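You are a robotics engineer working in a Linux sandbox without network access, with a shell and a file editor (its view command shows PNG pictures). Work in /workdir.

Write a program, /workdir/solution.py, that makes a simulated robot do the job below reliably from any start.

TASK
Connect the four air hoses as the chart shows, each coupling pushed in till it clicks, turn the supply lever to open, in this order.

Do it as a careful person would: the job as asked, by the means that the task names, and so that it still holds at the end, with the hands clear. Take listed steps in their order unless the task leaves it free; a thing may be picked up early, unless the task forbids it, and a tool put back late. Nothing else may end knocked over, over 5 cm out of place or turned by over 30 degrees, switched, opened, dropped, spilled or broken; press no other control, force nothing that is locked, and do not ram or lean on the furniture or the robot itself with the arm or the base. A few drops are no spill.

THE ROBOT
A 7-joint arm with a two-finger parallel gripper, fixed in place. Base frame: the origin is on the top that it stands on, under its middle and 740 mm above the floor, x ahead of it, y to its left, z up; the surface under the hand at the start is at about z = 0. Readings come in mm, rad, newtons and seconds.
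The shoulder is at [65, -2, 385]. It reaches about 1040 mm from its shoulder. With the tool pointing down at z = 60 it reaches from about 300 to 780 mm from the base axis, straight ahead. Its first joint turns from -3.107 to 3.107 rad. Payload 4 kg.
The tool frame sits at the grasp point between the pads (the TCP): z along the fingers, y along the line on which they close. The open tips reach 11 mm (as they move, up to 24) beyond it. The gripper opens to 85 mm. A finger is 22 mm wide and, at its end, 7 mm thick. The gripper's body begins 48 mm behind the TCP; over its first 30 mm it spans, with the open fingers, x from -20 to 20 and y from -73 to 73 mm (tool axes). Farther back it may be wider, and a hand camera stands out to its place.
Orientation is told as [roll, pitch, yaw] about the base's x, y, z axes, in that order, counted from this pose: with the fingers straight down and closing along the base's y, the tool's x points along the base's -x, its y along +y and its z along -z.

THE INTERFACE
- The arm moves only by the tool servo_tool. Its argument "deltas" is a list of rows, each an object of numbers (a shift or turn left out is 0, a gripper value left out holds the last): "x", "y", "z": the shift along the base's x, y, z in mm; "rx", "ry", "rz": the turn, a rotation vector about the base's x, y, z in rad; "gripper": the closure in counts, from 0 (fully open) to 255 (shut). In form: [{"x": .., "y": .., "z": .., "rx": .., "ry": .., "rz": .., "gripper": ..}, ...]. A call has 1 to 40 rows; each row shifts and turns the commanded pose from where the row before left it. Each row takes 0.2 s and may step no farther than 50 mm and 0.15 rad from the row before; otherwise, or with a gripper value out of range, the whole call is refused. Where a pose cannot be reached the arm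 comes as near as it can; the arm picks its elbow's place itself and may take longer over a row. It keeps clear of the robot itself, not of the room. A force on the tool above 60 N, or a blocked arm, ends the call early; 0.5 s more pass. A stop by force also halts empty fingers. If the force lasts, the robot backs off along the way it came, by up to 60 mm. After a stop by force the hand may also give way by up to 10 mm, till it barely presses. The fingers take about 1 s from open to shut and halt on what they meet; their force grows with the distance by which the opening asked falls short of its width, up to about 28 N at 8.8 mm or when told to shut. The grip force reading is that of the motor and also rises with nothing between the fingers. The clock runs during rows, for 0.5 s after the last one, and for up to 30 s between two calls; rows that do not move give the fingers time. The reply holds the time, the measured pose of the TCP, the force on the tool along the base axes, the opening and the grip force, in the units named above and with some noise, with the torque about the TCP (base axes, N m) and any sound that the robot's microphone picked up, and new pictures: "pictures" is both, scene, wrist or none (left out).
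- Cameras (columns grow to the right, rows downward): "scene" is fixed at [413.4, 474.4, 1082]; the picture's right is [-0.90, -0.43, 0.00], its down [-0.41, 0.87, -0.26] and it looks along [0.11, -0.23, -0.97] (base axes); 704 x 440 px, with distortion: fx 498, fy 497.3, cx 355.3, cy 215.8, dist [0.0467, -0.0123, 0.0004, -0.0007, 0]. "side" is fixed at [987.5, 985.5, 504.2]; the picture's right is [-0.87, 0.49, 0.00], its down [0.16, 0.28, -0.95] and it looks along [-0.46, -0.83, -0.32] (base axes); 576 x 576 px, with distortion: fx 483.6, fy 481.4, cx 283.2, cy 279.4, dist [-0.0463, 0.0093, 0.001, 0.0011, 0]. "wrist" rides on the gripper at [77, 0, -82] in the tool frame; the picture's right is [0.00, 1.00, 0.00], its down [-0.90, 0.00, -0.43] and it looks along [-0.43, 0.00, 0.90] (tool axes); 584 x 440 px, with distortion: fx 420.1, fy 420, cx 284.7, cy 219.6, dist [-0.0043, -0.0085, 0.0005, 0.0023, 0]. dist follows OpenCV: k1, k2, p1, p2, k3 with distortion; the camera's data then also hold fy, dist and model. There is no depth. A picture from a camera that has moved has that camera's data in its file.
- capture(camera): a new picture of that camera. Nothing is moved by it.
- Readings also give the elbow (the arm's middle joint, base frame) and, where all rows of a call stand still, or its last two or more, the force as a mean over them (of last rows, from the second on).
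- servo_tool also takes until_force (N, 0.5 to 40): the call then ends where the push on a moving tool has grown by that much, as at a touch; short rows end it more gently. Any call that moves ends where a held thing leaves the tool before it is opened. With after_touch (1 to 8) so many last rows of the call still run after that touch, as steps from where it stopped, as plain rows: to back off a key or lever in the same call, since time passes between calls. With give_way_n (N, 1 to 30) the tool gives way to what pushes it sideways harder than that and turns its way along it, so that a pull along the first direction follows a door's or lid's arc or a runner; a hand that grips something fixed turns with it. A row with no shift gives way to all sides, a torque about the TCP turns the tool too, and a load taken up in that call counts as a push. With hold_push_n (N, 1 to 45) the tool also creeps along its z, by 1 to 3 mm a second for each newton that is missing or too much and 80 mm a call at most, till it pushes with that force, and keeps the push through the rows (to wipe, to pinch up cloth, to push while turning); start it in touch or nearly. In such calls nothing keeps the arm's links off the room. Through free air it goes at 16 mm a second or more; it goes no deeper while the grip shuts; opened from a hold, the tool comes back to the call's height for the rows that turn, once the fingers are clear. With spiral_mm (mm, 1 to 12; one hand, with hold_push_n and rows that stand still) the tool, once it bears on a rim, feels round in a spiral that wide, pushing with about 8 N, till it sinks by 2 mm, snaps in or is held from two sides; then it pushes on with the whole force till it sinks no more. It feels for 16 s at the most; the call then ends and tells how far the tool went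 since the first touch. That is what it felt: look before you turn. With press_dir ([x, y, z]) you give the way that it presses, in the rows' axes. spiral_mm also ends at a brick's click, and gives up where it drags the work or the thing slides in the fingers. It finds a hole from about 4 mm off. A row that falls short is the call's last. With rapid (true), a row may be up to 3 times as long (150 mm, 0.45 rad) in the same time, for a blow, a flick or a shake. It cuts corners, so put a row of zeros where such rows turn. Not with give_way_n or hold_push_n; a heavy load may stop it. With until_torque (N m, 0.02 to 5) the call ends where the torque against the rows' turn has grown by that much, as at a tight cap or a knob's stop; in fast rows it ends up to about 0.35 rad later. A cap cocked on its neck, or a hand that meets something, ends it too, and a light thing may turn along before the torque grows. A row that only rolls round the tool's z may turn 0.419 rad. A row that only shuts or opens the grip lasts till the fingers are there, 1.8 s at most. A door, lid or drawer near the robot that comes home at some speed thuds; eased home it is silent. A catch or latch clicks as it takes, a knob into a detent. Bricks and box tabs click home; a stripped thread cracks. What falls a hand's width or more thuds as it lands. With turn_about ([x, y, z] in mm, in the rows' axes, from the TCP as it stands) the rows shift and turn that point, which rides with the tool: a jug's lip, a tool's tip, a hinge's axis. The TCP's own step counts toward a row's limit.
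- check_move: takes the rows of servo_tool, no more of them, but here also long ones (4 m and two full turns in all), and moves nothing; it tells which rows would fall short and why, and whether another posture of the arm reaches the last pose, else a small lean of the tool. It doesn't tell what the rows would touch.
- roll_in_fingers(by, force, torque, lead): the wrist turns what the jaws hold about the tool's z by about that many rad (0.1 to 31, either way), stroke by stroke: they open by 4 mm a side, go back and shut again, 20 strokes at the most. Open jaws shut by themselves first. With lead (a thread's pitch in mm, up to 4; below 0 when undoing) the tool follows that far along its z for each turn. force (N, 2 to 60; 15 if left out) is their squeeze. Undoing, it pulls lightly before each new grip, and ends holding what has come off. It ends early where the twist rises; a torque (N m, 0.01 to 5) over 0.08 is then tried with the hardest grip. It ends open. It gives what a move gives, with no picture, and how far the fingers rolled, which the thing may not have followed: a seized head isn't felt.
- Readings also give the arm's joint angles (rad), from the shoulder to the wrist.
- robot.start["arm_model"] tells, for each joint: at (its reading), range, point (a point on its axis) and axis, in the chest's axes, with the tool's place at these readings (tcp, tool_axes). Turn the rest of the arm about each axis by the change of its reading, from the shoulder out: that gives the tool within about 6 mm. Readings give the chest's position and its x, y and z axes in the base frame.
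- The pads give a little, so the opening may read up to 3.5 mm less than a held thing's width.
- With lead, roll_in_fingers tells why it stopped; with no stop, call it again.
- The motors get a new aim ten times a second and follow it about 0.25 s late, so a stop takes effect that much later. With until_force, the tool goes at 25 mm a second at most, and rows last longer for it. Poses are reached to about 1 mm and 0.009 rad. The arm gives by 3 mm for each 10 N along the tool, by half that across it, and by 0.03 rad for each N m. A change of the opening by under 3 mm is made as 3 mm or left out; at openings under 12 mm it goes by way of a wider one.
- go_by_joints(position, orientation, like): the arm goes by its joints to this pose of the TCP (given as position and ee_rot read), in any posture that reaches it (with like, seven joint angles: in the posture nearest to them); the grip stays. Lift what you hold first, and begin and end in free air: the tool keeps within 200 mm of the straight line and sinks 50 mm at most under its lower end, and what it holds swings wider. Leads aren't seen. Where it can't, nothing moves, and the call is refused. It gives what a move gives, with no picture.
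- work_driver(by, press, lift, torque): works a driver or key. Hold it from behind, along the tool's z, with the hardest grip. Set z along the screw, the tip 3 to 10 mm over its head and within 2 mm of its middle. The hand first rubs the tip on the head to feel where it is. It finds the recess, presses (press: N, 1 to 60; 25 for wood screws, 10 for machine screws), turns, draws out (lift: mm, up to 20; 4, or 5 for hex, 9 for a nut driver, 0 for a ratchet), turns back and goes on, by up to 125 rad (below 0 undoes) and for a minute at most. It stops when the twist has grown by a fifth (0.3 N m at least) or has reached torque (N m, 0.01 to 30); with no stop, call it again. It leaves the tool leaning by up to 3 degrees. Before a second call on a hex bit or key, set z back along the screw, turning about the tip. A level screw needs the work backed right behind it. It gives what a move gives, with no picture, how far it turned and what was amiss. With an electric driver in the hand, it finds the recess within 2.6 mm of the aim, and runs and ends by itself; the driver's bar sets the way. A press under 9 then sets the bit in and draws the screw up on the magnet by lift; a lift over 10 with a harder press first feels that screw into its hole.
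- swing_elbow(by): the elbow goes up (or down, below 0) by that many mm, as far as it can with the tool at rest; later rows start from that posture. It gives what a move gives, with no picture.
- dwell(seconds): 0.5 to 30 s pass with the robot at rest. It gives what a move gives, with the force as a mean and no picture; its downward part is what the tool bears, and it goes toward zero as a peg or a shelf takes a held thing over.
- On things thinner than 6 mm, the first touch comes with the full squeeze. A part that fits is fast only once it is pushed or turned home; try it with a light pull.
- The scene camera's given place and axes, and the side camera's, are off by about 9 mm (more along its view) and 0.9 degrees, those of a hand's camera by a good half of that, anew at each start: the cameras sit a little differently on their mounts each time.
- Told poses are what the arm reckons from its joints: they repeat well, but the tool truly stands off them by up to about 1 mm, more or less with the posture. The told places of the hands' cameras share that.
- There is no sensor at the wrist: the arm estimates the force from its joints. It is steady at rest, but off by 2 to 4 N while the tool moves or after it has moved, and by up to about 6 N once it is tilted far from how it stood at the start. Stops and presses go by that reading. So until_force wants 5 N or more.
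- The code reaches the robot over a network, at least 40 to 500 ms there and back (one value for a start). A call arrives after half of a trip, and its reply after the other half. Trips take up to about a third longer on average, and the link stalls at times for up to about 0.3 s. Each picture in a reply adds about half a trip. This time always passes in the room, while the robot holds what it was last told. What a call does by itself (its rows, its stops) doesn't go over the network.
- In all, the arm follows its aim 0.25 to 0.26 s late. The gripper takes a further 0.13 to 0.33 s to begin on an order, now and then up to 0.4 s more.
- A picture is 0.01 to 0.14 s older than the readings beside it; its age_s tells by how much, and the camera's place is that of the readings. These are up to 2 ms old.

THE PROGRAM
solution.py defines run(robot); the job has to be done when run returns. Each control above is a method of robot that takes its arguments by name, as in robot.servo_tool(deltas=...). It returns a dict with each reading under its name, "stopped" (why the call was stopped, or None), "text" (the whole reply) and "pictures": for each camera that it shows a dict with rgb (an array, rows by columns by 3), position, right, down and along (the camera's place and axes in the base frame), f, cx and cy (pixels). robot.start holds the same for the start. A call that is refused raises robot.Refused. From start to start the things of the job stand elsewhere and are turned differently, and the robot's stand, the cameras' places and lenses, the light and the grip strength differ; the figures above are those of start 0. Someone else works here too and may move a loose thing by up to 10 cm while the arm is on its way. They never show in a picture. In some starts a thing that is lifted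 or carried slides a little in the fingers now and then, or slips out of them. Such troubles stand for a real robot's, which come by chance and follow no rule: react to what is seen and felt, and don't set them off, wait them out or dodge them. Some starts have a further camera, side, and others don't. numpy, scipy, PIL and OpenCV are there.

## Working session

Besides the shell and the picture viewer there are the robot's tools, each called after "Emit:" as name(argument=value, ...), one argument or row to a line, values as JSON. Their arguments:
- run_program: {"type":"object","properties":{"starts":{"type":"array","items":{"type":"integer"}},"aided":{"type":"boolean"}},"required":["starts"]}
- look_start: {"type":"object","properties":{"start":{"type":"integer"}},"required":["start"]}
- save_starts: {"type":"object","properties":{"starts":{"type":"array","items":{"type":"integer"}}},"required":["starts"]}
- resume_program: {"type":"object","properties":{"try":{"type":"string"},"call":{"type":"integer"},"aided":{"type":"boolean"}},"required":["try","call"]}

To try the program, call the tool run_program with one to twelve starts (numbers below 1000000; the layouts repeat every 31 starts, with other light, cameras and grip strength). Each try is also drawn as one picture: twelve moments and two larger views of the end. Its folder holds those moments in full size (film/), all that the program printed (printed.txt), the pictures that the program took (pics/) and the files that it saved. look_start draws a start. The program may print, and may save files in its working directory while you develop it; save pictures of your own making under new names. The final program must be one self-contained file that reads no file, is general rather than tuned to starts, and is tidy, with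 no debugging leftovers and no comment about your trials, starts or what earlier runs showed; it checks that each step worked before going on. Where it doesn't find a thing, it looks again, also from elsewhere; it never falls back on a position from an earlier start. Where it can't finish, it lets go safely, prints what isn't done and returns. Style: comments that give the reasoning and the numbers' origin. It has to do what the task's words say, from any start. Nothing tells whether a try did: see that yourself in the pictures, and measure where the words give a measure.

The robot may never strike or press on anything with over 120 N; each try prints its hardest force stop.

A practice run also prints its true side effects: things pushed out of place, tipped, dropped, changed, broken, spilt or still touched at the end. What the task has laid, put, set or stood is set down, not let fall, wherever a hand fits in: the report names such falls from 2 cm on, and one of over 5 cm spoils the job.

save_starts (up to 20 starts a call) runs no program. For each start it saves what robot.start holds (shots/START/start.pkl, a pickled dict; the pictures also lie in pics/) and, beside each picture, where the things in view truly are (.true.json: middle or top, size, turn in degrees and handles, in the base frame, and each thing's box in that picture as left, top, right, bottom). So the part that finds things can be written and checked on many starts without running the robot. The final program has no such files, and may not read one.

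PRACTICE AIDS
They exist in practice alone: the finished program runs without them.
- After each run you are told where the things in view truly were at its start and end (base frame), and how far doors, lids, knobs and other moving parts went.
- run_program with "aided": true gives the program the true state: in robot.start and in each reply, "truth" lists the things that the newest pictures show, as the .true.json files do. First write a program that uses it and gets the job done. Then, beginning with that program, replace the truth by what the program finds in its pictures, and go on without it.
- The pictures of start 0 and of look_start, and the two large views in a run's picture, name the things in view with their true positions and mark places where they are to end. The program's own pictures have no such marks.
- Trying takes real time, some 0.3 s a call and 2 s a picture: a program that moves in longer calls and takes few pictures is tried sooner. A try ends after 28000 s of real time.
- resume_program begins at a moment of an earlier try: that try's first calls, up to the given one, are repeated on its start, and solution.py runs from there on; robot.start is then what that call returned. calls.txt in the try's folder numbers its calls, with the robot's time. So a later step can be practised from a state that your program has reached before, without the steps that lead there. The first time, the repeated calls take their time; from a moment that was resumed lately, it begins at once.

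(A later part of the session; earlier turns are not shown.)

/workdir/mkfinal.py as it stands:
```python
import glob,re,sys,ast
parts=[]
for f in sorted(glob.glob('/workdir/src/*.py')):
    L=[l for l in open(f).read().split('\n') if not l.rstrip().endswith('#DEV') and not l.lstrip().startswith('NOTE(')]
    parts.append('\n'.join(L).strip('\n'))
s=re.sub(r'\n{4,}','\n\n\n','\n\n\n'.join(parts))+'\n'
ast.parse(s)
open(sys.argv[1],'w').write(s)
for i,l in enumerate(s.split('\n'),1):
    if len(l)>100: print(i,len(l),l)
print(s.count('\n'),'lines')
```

Emit:
run_program(
  starts=[2012,2023,2024,2025,2026,2027,2028,2029,2030,2037,2043,2052],
)

```text
start 2012: the program ran to its end; ended at 726 s after 440 calls; force stops 0; side effects: none; picture: runs/035_start2012/film.png
truly, at the start (base frame, mm): blue air hose middle [395.0, 122.0, 3.0]; blue hose coupling middle [607.0, 124.0, 7.0], turned -90.0 degrees; blue hose coupling middle [182.0, 124.0, 7.0], turned -90.0 degrees; black air hose middle [590.0, 91.0, 3.0]; black hose coupling middle [801.0, 116.0, 7.0], turned -83.0 degrees; black hose coupling middle [380.0, 62.0, 7.0], turned -83.0 degrees; red air hose middle [475.0, 255.0, 3.0]; red hose coupling middle [687.0, 269.0, 7.0], turned -87.0 degrees; red hose coupling middle [263.0, 244.0, 7.0], turned -87.0 degrees; yellow air hose middle [434.0, 193.0, 3.0]; yellow hose coupling middle [646.0, 179.0, 7.0], turned -93.0 degrees; yellow hose coupling middle [222.0, 203.0, 7.0], turned -93.0 degrees; supply lever middle [471.0, 20.0, 108.0], turned to 0.0 degrees (shut 0.0, open 90.0)
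truly, at the end (base frame, mm): blue air hose middle [622.0, 177.0, 26.0]; blue hose coupling middle [557.0, 69.0, 40.0], turned 0.0 degrees; blue hose coupling middle [680.0, 69.0, 40.0], turned -179.0 degrees; black air hose middle [599.0, 164.0, 28.0]; black hose coupling middle [720.0, 69.0, 40.0], turned 0.0 degrees; black hose coupling middle [481.0, 70.0, 40.0], turned 0.0 degrees; red air hose middle [421.0, 173.0, 27.0]; red hose coupling middle [519.0, 69.0, 40.0], turned 0.0 degrees; red hose coupling middle [320.0, 70.0, 40.0], turned -178.0 degrees; yellow air hose middle [360.0, 176.0, 21.0]; yellow hose coupling middle [443.0, 69.0, 40.0], turned -180.0 degrees; yellow hose coupling middle [280.0, 69.0, 40.0], turned 0.0 degrees; supply lever middle [450.0, 41.0, 108.0], turned to 90.0 degrees (shut 0.0, open 90.0)
truly, parts that move: supply lever turns from 0 (shut) to 90 (open) degrees: 0 at the start, 0 to 90 on the way, 90 at the end
All four hoses are connected as the chart shows, and the supply is open.
real 936 cpu 23

start 2023: the program ran to its end; ended at 632 s after 389 calls; force stops 0; side effects: none; picture: runs/035_start2023/film.png
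truly, at the start (base frame, mm): blue air hose middle [414.0, 300.0, 3.0]; blue hose coupling middle [624.0, 267.0, 7.0], turned -99.0 degrees; blue hose coupling middle [205.0, 338.0, 7.0], turned -101.0 degrees; black air hose middle [487.0, 220.0, 3.0]; black hose coupling middle [699.0, 234.0, 7.0], turned -86.0 degrees; black hose coupling middle [275.0, 202.0, 7.0], turned -86.0 degrees; red air hose middle [518.0, 379.0, 3.0]; red hose coupling middle [730.0, 402.0, 7.0], turned -84.0 degrees; red hose coupling middle [307.0, 361.0, 7.0], turned -84.0 degrees; yellow air hose middle [569.0, 304.0, 3.0]; yellow hose coupling middle [780.0, 285.0, 7.0], turned -94.0 degrees; yellow hose coupling middle [357.0, 324.0, 7.0], turned -98.0 degrees; supply lever middle [471.0, 120.0, 108.0], turned to 0.0 degrees (shut 0.0, open 90.0)
truly, at the end (base frame, mm): blue air hose middle [619.0, 279.0, 25.0]; blue hose coupling middle [680.0, 170.0, 40.0], turned 1.0 degrees; blue hose coupling middle [557.0, 170.0, 40.0], turned -180.0 degrees; black air hose middle [599.0, 265.0, 20.0]; black hose coupling middle [720.0, 170.0, 40.0], turned -178.0 degrees; black hose coupling middle [481.0, 170.0, 40.0], turned -1.0 degrees; red air hose middle [419.0, 271.0, 21.0]; red hose coupling middle [519.0, 170.0, 40.0], turned 180.0 degrees; red hose coupling middle [320.0, 170.0, 40.0], turned 0.0 degrees; yellow air hose middle [362.0, 274.0, 22.0]; yellow hose coupling middle [280.0, 170.0, 40.0], turned -180.0 degrees; yellow hose coupling middle [443.0, 170.0, 40.0], turned 1.0 degrees; supply lever middle [450.0, 141.0, 108.0], turned to 90.0 degrees (shut 0.0, open 90.0)
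truly, parts that move: supply lever turns from 0 (shut) to 90 (open) degrees: 0 at the start, 0 to 90 on the way, 90 at the end
All four hoses are connected as the chart shows, and the supply is open.
real 813 cpu 20

start 2024: the program ran to its end; ended at 677 s after 428 calls; force stops 0; side effects: none; picture: runs/035_start2024/film.png
truly, at the start (base frame, mm): blue air hose middle [559.0, 105.0, 3.0]; blue hose coupling middle [772.0, 118.0, 7.0], turned -87.0 degrees; blue hose coupling middle [347.0, 95.0, 7.0], turned -88.0 degrees; black air hose middle [349.0, 152.0, 4.0]; black hose coupling middle [548.0, 77.0, 7.0], turned -120.0 degrees; black hose coupling middle [145.0, 212.0, 7.0], turned -106.0 degrees; red air hose middle [409.0, 306.0, 3.0]; red hose coupling middle [622.0, 303.0, 7.0], turned -91.0 degrees; red hose coupling middle [197.0, 314.0, 7.0], turned -91.0 degrees; yellow air hose middle [474.0, 169.0, 4.0]; yellow hose coupling middle [686.0, 170.0, 7.0], turned -89.0 degrees; yellow hose coupling middle [262.0, 157.0, 7.0], turned -89.0 degrees; supply lever middle [421.0, 20.0, 108.0], turned to 0.0 degrees (shut 0.0, open 90.0)
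truly, at the end (base frame, mm): blue air hose middle [562.0, 176.0, 20.0]; blue hose coupling middle [630.0, 69.0, 40.0], turned -179.0 degrees; blue hose coupling middle [507.0, 69.0, 40.0], turned 1.0 degrees; black air hose middle [549.0, 167.0, 27.0]; black hose coupling middle [670.0, 70.0, 40.0], turned -179.0 degrees; black hose coupling middle [431.0, 69.0, 40.0], turned 180.0 degrees; red air hose middle [367.0, 171.0, 20.0]; red hose coupling middle [469.0, 70.0, 40.0], turned -179.0 degrees; red hose coupling middle [270.0, 69.0, 40.0], turned 0.0 degrees; yellow air hose middle [311.0, 176.0, 22.0]; yellow hose coupling middle [393.0, 70.0, 40.0], turned 180.0 degrees; yellow hose coupling middle [230.0, 69.0, 40.0], turned -1.0 degrees; supply lever middle [400.0, 41.0, 108.0], turned to 90.0 degrees (shut 0.0, open 90.0)
truly, parts that move: supply lever turns from 0 (shut) to 90 (open) degrees: 0 at the start, 0 to 90 on the way, 90 at the end
All four hoses are connected as the chart shows, and the supply is open.
real 857 cpu 22

start 2025: the program ran to its end; ended at 723 s after 461 calls; force stops 0; side effects: none; picture: runs/035_start2025/film.png
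truly, at the start (base frame, mm): blue air hose middle [522.0, 230.0, 3.0]; blue hose coupling middle [726.0, 288.0, 7.0], turned -74.0 degrees; blue hose coupling middle [317.0, 172.0, 7.0], turned -69.0 degrees; black air hose middle [739.0, 151.0, 3.0]; black hose coupling middle [941.0, 86.0, 7.0], turned -107.0 degrees; black hose coupling middle [537.0, 217.0, 7.0], turned -106.0 degrees; red air hose middle [554.0, 357.0, 3.0]; red hose coupling middle [765.0, 376.0, 7.0], turned -85.0 degrees; red hose coupling middle [342.0, 341.0, 7.0], turned -85.0 degrees; yellow air hose middle [595.0, 163.0, 4.0]; yellow hose coupling middle [808.0, 166.0, 7.0], turned -89.0 degrees; yellow hose coupling middle [384.0, 182.0, 8.0], turned 73.0 degrees; supply lever middle [571.0, 70.0, 108.0], turned to 0.0 degrees (shut 0.0, open 90.0)
truly, at the end (base frame, mm): blue air hose middle [709.0, 227.0, 27.0]; blue hose coupling middle [657.0, 119.0, 40.0], turned 0.0 degrees; blue hose coupling middle [780.0, 119.0, 40.0], turned -179.0 degrees; black air hose middle [702.0, 214.0, 20.0]; black hose coupling middle [820.0, 119.0, 40.0], turned -179.0 degrees; black hose coupling middle [581.0, 119.0, 40.0], turned 0.0 degrees; red air hose middle [518.0, 221.0, 20.0]; red hose coupling middle [619.0, 119.0, 40.0], turned -180.0 degrees; red hose coupling middle [420.0, 119.0, 40.0], turned 1.0 degrees; yellow air hose middle [448.0, 222.0, 22.0]; yellow hose coupling middle [543.0, 119.0, 40.0], turned -180.0 degrees; yellow hose coupling middle [380.0, 120.0, 40.0], turned -179.0 degrees; supply lever middle [550.0, 91.0, 108.0], turned to 90.0 degrees (shut 0.0, open 90.0)
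truly, parts that move: supply lever turns from 0 (shut) to 90 (open) degrees: 0 at the start, 0 to 90 on the way, 90 at the end
All four hoses are connected as the chart shows, and the supply is open.
real 945 cpu 28

start 2026: the program ran to its end; ended at 640 s after 397 calls; force stops 0; side effects: none; picture: runs/035_start2026/film.png
truly, at the start (base frame, mm): blue air hose middle [438.0, 202.0, 3.0]; blue hose coupling middle [651.0, 206.0, 7.0], turned -90.0 degrees; blue hose coupling middle [226.0, 203.0, 7.0], turned -90.0 degrees; black air hose middle [605.0, 82.0, 3.0]; black hose coupling middle [816.0, 107.0, 7.0], turned -83.0 degrees; black hose coupling middle [394.0, 54.0, 7.0], turned -83.0 degrees; red air hose middle [490.0, 258.0, 3.0]; red hose coupling middle [702.0, 247.0, 7.0], turned -94.0 degrees; red hose coupling middle [278.0, 274.0, 7.0], turned -94.0 degrees; yellow air hose middle [521.0, 128.0, 3.0]; yellow hose coupling middle [731.0, 159.0, 7.0], turned -81.0 degrees; yellow hose coupling middle [311.0, 94.0, 7.0], turned -81.0 degrees; supply lever middle [521.0, -30.0, 108.0], turned to 0.0 degrees (shut 0.0, open 90.0)
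truly, at the end (base frame, mm): blue air hose middle [667.0, 128.0, 21.0]; blue hose coupling middle [730.0, 19.0, 40.0], turned -180.0 degrees; blue hose coupling middle [607.0, 19.0, 40.0], turned 0.0 degrees; black air hose middle [647.0, 115.0, 23.0]; black hose coupling middle [770.0, 19.0, 40.0], turned 180.0 degrees; black hose coupling middle [531.0, 20.0, 40.0], turned 2.0 degrees; red air hose middle [468.0, 121.0, 22.0]; red hose coupling middle [569.0, 19.0, 40.0], turned -179.0 degrees; red hose coupling middle [370.0, 19.0, 40.0], turned 0.0 degrees; yellow air hose middle [411.0, 126.0, 22.0]; yellow hose coupling middle [493.0, 19.0, 40.0], turned 179.0 degrees; yellow hose coupling middle [330.0, 20.0, 40.0], turned 1.0 degrees; supply lever middle [500.0, -9.0, 108.0], turned to 90.0 degrees (shut 0.0, open 90.0)
truly, parts that move: supply lever turns from 0 (shut) to 90 (open) degrees: 0 at the start, 0 to 90 on the way, 90 at the end
All four hoses are connected as the chart shows, and the supply is open.
real 872 cpu 20

start 2027: the program ran to its end; ended at 529 s after 379 calls; force stops 0; side effects: none; picture: runs/035_start2027/film.png
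truly, at the start (base frame, mm): blue air hose middle [399.0, 207.0, 3.0]; blue hose coupling middle [611.0, 186.0, 7.0], turned -96.0 degrees; blue hose coupling middle [188.0, 231.0, 7.0], turned -96.0 degrees; black air hose middle [569.0, 103.0, 3.0]; black hose coupling middle [781.0, 98.0, 7.0], turned -91.0 degrees; black hose coupling middle [356.0, 104.0, 7.0], turned -91.0 degrees; red air hose middle [438.0, 273.0, 3.0]; red hose coupling middle [647.0, 237.0, 7.0], turned -100.0 degrees; red hose coupling middle [229.0, 312.0, 7.0], turned -100.0 degrees; yellow air hose middle [570.0, 49.0, 3.0]; yellow hose coupling middle [782.0, 50.0, 7.0], turned -89.0 degrees; yellow hose coupling middle [357.0, 43.0, 7.0], turned -89.0 degrees; supply lever middle [471.0, -30.0, 108.0], turned to 0.0 degrees (shut 0.0, open 90.0)
truly, at the end (base frame, mm): blue air hose middle [621.0, 129.0, 26.0]; blue hose coupling middle [680.0, 19.0, 40.0], turned 0.0 degrees; blue hose coupling middle [557.0, 19.0, 40.0], turned 180.0 degrees; black air hose middle [601.0, 116.0, 24.0]; black hose coupling middle [481.0, 19.0, 40.0], turned 0.0 degrees; black hose coupling middle [720.0, 19.0, 40.0], turned -1.0 degrees; red air hose middle [419.0, 122.0, 25.0]; red hose coupling middle [519.0, 19.0, 40.0], turned 180.0 degrees; red hose coupling middle [320.0, 19.0, 40.0], turned 1.0 degrees; yellow air hose middle [360.0, 126.0, 21.0]; yellow hose coupling middle [443.0, 19.0, 40.0], turned -180.0 degrees; yellow hose coupling middle [280.0, 19.0, 40.0], turned 0.0 degrees; supply lever middle [450.0, -9.0, 108.0], turned to 90.0 degrees (shut 0.0, open 90.0); piping chart middle [857.0, -147.0, 133.0], turned -176.0 degrees
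truly, parts that move: supply lever turns from 0 (shut) to 90 (open) degrees: 0 at the start, 0 to 90 on the way, 90 at the end
All four hoses are connected as the chart shows, and the supply is open.
real 724 cpu 18

start 2028: the program ran to its end; ended at 577 s after 387 calls; force stops 0; side effects: none; picture: runs/035_start2028/film.png
truly, at the start (base frame, mm): blue air hose middle [490.0, 280.0, 5.0]; blue hose coupling middle [701.0, 294.0, 7.0], turned -89.0 degrees; blue hose coupling middle [285.0, 232.0, 7.0], turned -68.0 degrees; black air hose middle [402.0, 165.0, 3.0]; black hose coupling middle [612.0, 197.0, 7.0], turned -81.0 degrees; black hose coupling middle [192.0, 130.0, 7.0], turned -81.0 degrees; red air hose middle [363.0, 373.0, 3.0]; red hose coupling middle [575.0, 382.0, 7.0], turned -88.0 degrees; red hose coupling middle [150.0, 367.0, 7.0], turned -88.0 degrees; yellow air hose middle [333.0, 280.0, 3.0]; yellow hose coupling middle [543.0, 246.0, 7.0], turned -98.0 degrees; yellow hose coupling middle [123.0, 309.0, 7.0], turned -96.0 degrees; supply lever middle [371.0, 70.0, 108.0], turned to 0.0 degrees (shut 0.0, open 90.0)
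truly, at the end (base frame, mm): blue air hose middle [522.0, 226.0, 24.0]; blue hose coupling middle [457.0, 119.0, 40.0], turned 1.0 degrees; blue hose coupling middle [580.0, 119.0, 40.0], turned 180.0 degrees; black air hose middle [498.0, 215.0, 20.0]; black hose coupling middle [620.0, 119.0, 40.0], turned -179.0 degrees; black hose coupling middle [381.0, 120.0, 40.0], turned 1.0 degrees; red air hose middle [318.0, 221.0, 21.0]; red hose coupling middle [419.0, 120.0, 40.0], turned -179.0 degrees; red hose coupling middle [220.0, 120.0, 40.0], turned 0.0 degrees; yellow air hose middle [260.0, 226.0, 22.0]; yellow hose coupling middle [343.0, 120.0, 40.0], turned 180.0 degrees; yellow hose coupling middle [180.0, 119.0, 40.0], turned 0.0 degrees; supply lever middle [350.0, 91.0, 108.0], turned to 90.0 degrees (shut 0.0, open 90.0); piping chart middle [765.0, -35.0, 133.0], turned -171.0 degrees
truly, parts that move: supply lever turns from 0 (shut) to 90 (open) degrees: 0 at the start, 0 to 90 on the way, 90 at the end
All four hoses are connected as the chart shows, and the supply is open.
real 738 cpu 19

start 2029: the program ran to its end; ended at 678 s after 437 calls; force stops 0; side effects: none; picture: runs/035_start2029/film.png
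truly, at the start (base frame, mm): blue air hose middle [433.0, 188.0, 3.0]; blue hose coupling middle [631.0, 115.0, 7.0], turned -118.0 degrees; blue hose coupling middle [226.0, 215.0, 7.0], turned -84.0 degrees; black air hose middle [441.0, 120.0, 3.0]; black hose coupling middle [650.0, 83.0, 7.0], turned -100.0 degrees; black hose coupling middle [231.0, 154.0, 7.0], turned -100.0 degrees; red air hose middle [675.0, 234.0, 3.0]; red hose coupling middle [880.0, 177.0, 7.0], turned -105.0 degrees; red hose coupling middle [470.0, 290.0, 7.0], turned -105.0 degrees; yellow air hose middle [550.0, 216.0, 5.0]; yellow hose coupling middle [762.0, 225.0, 7.0], turned 97.0 degrees; yellow hose coupling middle [345.0, 171.0, 7.0], turned -69.0 degrees; supply lever middle [521.0, 20.0, 108.0], turned to 0.0 degrees (shut 0.0, open 90.0)
truly, at the end (base frame, mm): blue air hose middle [666.0, 179.0, 23.0]; blue hose coupling middle [607.0, 69.0, 40.0], turned -180.0 degrees; blue hose coupling middle [730.0, 69.0, 40.0], turned -1.0 degrees; black air hose middle [651.0, 166.0, 24.0]; black hose coupling middle [531.0, 69.0, 40.0], turned 0.0 degrees; black hose coupling middle [770.0, 69.0, 40.0], turned -1.0 degrees; red air hose middle [471.0, 172.0, 25.0]; red hose coupling middle [569.0, 69.0, 40.0], turned 1.0 degrees; red hose coupling middle [370.0, 69.0, 40.0], turned -180.0 degrees; yellow air hose middle [413.0, 173.0, 25.0]; yellow hose coupling middle [330.0, 69.0, 40.0], turned -180.0 degrees; yellow hose coupling middle [493.0, 69.0, 40.0], turned 1.0 degrees; supply lever middle [500.0, 41.0, 108.0], turned to 90.0 degrees (shut 0.0, open 90.0); piping chart middle [922.0, -73.0, 133.0], turned -170.0 degrees
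truly, parts that move: supply lever turns from 0 (shut) to 90 (open) degrees: 0 at the start, 0 to 90 on the way, 90 at the end
All four hoses are connected as the chart shows, and the supply is open.
real 914 cpu 24

start 2030: the program ran to its end; ended at 762 s after 413 calls; force stops 0; side effects: none; picture: runs/035_start2030/film.png
truly, at the start (base frame, mm): blue air hose middle [391.0, 196.0, 3.0]; blue hose coupling middle [600.0, 234.0, 7.0], turned -82.0 degrees; blue hose coupling middle [182.0, 157.0, 7.0], turned -79.0 degrees; black air hose middle [596.0, 114.0, 3.0]; black hose coupling middle [803.0, 161.0, 7.0], turned -77.0 degrees; black hose coupling middle [389.0, 62.0, 7.0], turned -77.0 degrees; red air hose middle [562.0, 255.0, 3.0]; red hose coupling middle [774.0, 244.0, 7.0], turned -94.0 degrees; red hose coupling middle [349.0, 265.0, 7.0], turned -93.0 degrees; yellow air hose middle [497.0, 163.0, 3.0]; yellow hose coupling middle [706.0, 203.0, 7.0], turned -79.0 degrees; yellow hose coupling middle [289.0, 120.0, 7.0], turned -79.0 degrees; supply lever middle [471.0, 20.0, 108.0], turned to 0.0 degrees (shut 0.0, open 90.0)
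truly, at the end (base frame, mm): blue air hose middle [622.0, 178.0, 27.0]; blue hose coupling middle [557.0, 70.0, 40.0], turned 1.0 degrees; blue hose coupling middle [680.0, 70.0, 40.0], turned -180.0 degrees; black air hose middle [601.0, 167.0, 26.0]; black hose coupling middle [481.0, 70.0, 40.0], turned 0.0 degrees; black hose coupling middle [720.0, 70.0, 40.0], turned 0.0 degrees; red air hose middle [419.0, 171.0, 20.0]; red hose coupling middle [519.0, 70.0, 40.0], turned 180.0 degrees; red hose coupling middle [320.0, 70.0, 40.0], turned -2.0 degrees; yellow air hose middle [360.0, 176.0, 21.0]; yellow hose coupling middle [443.0, 70.0, 40.0], turned 180.0 degrees; yellow hose coupling middle [280.0, 70.0, 40.0], turned 0.0 degrees; supply lever middle [450.0, 41.0, 108.0], turned to 90.0 degrees (shut 0.0, open 90.0)
truly, parts that move: supply lever turns from 0 (shut) to 90 (open) degrees: 0 at the start, 0 to 90 on the way, 90 at the end
All four hoses are connected as the chart shows, and the supply is open.
real 959 cpu 21

start 2037: the program ran to its end; ended at 717 s after 428 calls; force stops 0; side effects: none; picture: runs/035_start2037/film.png
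truly, at the start (base frame, mm): blue air hose middle [543.0, 43.0, 5.0]; blue hose coupling middle [750.0, 93.0, 7.0], turned -81.0 degrees; blue hose coupling middle [335.0, 5.0, 7.0], turned -85.0 degrees; black air hose middle [494.0, 53.0, 3.0]; black hose coupling middle [701.0, 13.0, 7.0], turned -99.0 degrees; black hose coupling middle [284.0, 62.0, 7.0], turned -84.0 degrees; red air hose middle [344.0, 203.0, 3.0]; red hose coupling middle [549.0, 262.0, 7.0], turned -75.0 degrees; red hose coupling middle [139.0, 149.0, 7.0], turned -75.0 degrees; yellow air hose middle [359.0, 90.0, 3.0]; yellow hose coupling middle [571.0, 100.0, 7.0], turned -91.0 degrees; yellow hose coupling middle [148.0, 68.0, 7.0], turned -86.0 degrees; supply lever middle [421.0, -80.0, 108.0], turned to 0.0 degrees (shut 0.0, open 90.0)
truly, at the end (base frame, mm): blue air hose middle [567.0, 77.0, 23.0]; blue hose coupling middle [630.0, -30.0, 40.0], turned 1.0 degrees; blue hose coupling middle [507.0, -30.0, 40.0], turned 0.0 degrees; black air hose middle [549.0, 65.0, 20.0]; black hose coupling middle [670.0, -30.0, 40.0], turned -180.0 degrees; black hose coupling middle [431.0, -30.0, 40.0], turned 0.0 degrees; red air hose middle [368.0, 72.0, 26.0]; red hose coupling middle [469.0, -30.0, 40.0], turned -179.0 degrees; red hose coupling middle [270.0, -30.0, 40.0], turned 0.0 degrees; yellow air hose middle [316.0, 75.0, 22.0]; yellow hose coupling middle [393.0, -30.0, 40.0], turned 180.0 degrees; yellow hose coupling middle [230.0, -30.0, 40.0], turned -3.0 degrees; supply lever middle [400.0, -59.0, 108.0], turned to 90.0 degrees (shut 0.0, open 90.0); piping chart middle [813.0, -187.0, 133.0], turned -172.0 degrees
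truly, parts that move: supply lever turns from 0 (shut) to 90 (open) degrees: 0 at the start, 0 to 90 on the way, 90 at the end
All four hoses are connected as the chart shows, and the supply is open.
real 881 cpu 23

start 2043: the program ran to its end; ended at 820 s after 446 calls; force stops 0; side effects: none; picture: runs/035_start2043/film.png
truly, at the start (base frame, mm): blue air hose middle [395.0, 122.0, 3.0]; blue hose coupling middle [607.0, 124.0, 7.0], turned -90.0 degrees; blue hose coupling middle [182.0, 124.0, 7.0], turned -90.0 degrees; black air hose middle [590.0, 91.0, 3.0]; black hose coupling middle [801.0, 116.0, 7.0], turned -83.0 degrees; black hose coupling middle [380.0, 62.0, 7.0], turned -83.0 degrees; red air hose middle [475.0, 255.0, 3.0]; red hose coupling middle [687.0, 269.0, 7.0], turned -87.0 degrees; red hose coupling middle [263.0, 244.0, 7.0], turned -87.0 degrees; yellow air hose middle [434.0, 193.0, 3.0]; yellow hose coupling middle [646.0, 179.0, 7.0], turned -93.0 degrees; yellow hose coupling middle [222.0, 203.0, 7.0], turned -93.0 degrees; supply lever middle [471.0, 20.0, 108.0], turned to 0.0 degrees (shut 0.0, open 90.0)
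truly, at the end (base frame, mm): blue air hose middle [623.0, 176.0, 24.0]; blue hose coupling middle [557.0, 69.0, 40.0], turned 0.0 degrees; blue hose coupling middle [680.0, 69.0, 40.0], turned 179.0 degrees; black air hose middle [600.0, 165.0, 22.0]; black hose coupling middle [720.0, 69.0, 40.0], turned -179.0 degrees; black hose coupling middle [481.0, 69.0, 40.0], turned 1.0 degrees; red air hose middle [421.0, 173.0, 28.0]; red hose coupling middle [519.0, 69.0, 40.0], turned 0.0 degrees; red hose coupling middle [320.0, 69.0, 40.0], turned -180.0 degrees; yellow air hose middle [359.0, 176.0, 22.0]; yellow hose coupling middle [443.0, 70.0, 40.0], turned 180.0 degrees; yellow hose coupling middle [280.0, 69.0, 40.0], turned 0.0 degrees; supply lever middle [450.0, 41.0, 108.0], turned to 90.0 degrees (shut 0.0, open 90.0)
truly, parts that move: supply lever turns from 0 (shut) to 90 (open) degrees: 0 at the start, 0 to 90 on the way, 90 at the end
All four hoses are connected as the chart shows, and the supply is open.
real 1077 cpu 24

start 2052: the program ran to its end; ended at 813 s after 524 calls; force stops 0; side effects: none; picture: runs/035_start2052/film.png
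truly, at the start (base frame, mm): blue air hose middle [368.0, 150.0, 5.0]; blue hose coupling middle [579.0, 161.0, 7.0], turned -83.0 degrees; blue hose coupling middle [156.0, 164.0, 7.0], turned -96.0 degrees; black air hose middle [416.0, 25.0, 3.0]; black hose coupling middle [629.0, 18.0, 7.0], turned -91.0 degrees; black hose coupling middle [204.0, 28.0, 7.0], turned -91.0 degrees; red air hose middle [555.0, 121.0, 5.0]; red hose coupling middle [764.0, 88.0, 7.0], turned -96.0 degrees; red hose coupling middle [347.0, 164.0, 7.0], turned -99.0 degrees; yellow air hose middle [567.0, 106.0, 3.0]; yellow hose coupling middle [773.0, 158.0, 7.0], turned -75.0 degrees; yellow hose coupling middle [359.0, 64.0, 7.0], turned -83.0 degrees; supply lever middle [471.0, -80.0, 108.0], turned to 0.0 degrees (shut 0.0, open 90.0)
truly, at the end (base frame, mm): blue air hose middle [625.0, 78.0, 22.0]; blue hose coupling middle [680.0, -31.0, 40.0], turned 179.0 degrees; blue hose coupling middle [557.0, -31.0, 40.0], turned -180.0 degrees; black air hose middle [599.0, 65.0, 30.0]; black hose coupling middle [481.0, -31.0, 40.0], turned 180.0 degrees; black hose coupling middle [720.0, -31.0, 40.0], turned 0.0 degrees; red air hose middle [418.0, 72.0, 22.0]; red hose coupling middle [519.0, -31.0, 40.0], turned 180.0 degrees; red hose coupling middle [320.0, -31.0, 40.0], turned 180.0 degrees; yellow air hose middle [341.0, 70.0, 23.0]; yellow hose coupling middle [280.0, -31.0, 40.0], turned -179.0 degrees; yellow hose coupling middle [443.0, -31.0, 40.0], turned 0.0 degrees; supply lever middle [450.0, -59.0, 108.0], turned to 90.0 degrees (shut 0.0, open 90.0)
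truly, parts that move: supply lever turns from 0 (shut) to 90 (open) degrees: 0 at the start, 0 to 90 on the way, 90 at the end
All four hoses are connected as the chart shows, and the supply is open.
real 1078 cpu 38
```

```bash
cd /workdir; python dev/sm.py 035 | sed -E 's/[0-9]+://g' | cut -c1-200; python mkfinal.py /workdir/solution.py; cp solution.py dev/final_v2.py; grep -nE "NOTE|DEV|pickle|open\(|truth|start [0-9]|trial" solution.py; python -c "import solution"; rm -rf __pycache__; diff dev/final_v1.py solution.py | grep '^>'
```

```text
2012 | B~ R~ Y~ K~ K0 K4 !miss Y5 Y7 R3 R6 !miss B2 B1 !miss
2023 | Y~ B~ K0 K4 !miss !miss R6 R3 B2 B~ B1 Y7 Y5
2024 | Y~ K~ B~ B1 B~ B2 R6 R3 K0 !miss K4 Y5 Y7
2025 | B~ Y~ K4 K~ K0 R6 R3 B1 !miss B2 Y5 Y7 !carry <the held thing left t@407> Y7
2026 | Y~ K4 K~ K~ B1 K~ B2 K0 R3 R6 Y5 Y7
2027 | B~ K~ Y7 Y5 K4 K0 B1 B2 !miss R3 R6
2028 | B~ Y~ K0 K4 R6 R3 Y5 Y7 B2 !miss B1
2029 | Y~ B~ R~ K~ K4 !miss K0 !miss R3 !miss R6 Y7 Y5 B2 B1 !miss
2030 | B~ Y~ K~ R6 R3 Y7 Y5 K4 K~ K0 B2 B1 !miss
2037 | Y~ B~ B~ K4 K0 Y5 Y7 B2 B1 R3 R~ R6
2043 | B~ R~ Y~ K~ K4 K~ K0 Y7 Y5 !sway R3 R6 B2 B1 !miss
2052 | K~ B~ B~ R~ Y5 Y~ Y~ R6 R3 Y~ Y~ Y7 B2 B1 K4 K0
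1435 lines
>     TABLE_ENDS, TABLE_FRONT = 700.0, 518.0   # the blocks are screwed to the table
>     def to_edge(self, points):
>         """How far points lie inside the table's edges."""
>         left, outward, _ = np.moveaxis(self.own(points), -1, 0)
>         return np.minimum(self.TABLE_ENDS - np.abs(left), self.TABLE_FRONT - outward)
> 
>         """How far points lie inside the part of the table where the hand can grasp at any
>         heading: in reach, in the survey, and off the blocks, the edge and the robot."""
>         return np.min([radius - SPAN[0], SPAN[1] - radius, left + 560, outward - FORECOURT,
>                        self.to_edge(points) - 58, box_distance(points, self.FOOT) - 110], axis=0)
>     def footings(self, point, heading):
>         """The places where the open fingers (22 by 7 at their tips) straddle a hose.
>         First come the middlemost of those where neither lands on a hose beside it."""
>         return middles[np.argsort(covered.mean(-1) + 0.003 * np.abs(offsets))]
>         # The V may also splay until it is straight, its tips 245 mm from the hand. One
>         # coupling over the edge is heavy enough to draw the whole hose off the table.
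>         tips = spots + 245 * level(np.linspace(headings, headings + np.pi, 13))
>         costs[self.station.to_edge(tips).min(0) < 20] = np.inf
>             if stiff:   # the end must not ride over the table's edge
>                 costs[self.station.to_edge(nipples[0]) < 40] = np.inf
>             found = [(place, headings[j] - move.grasp[3])
>                      for place in table.footings(points[i], headings[j])]
```

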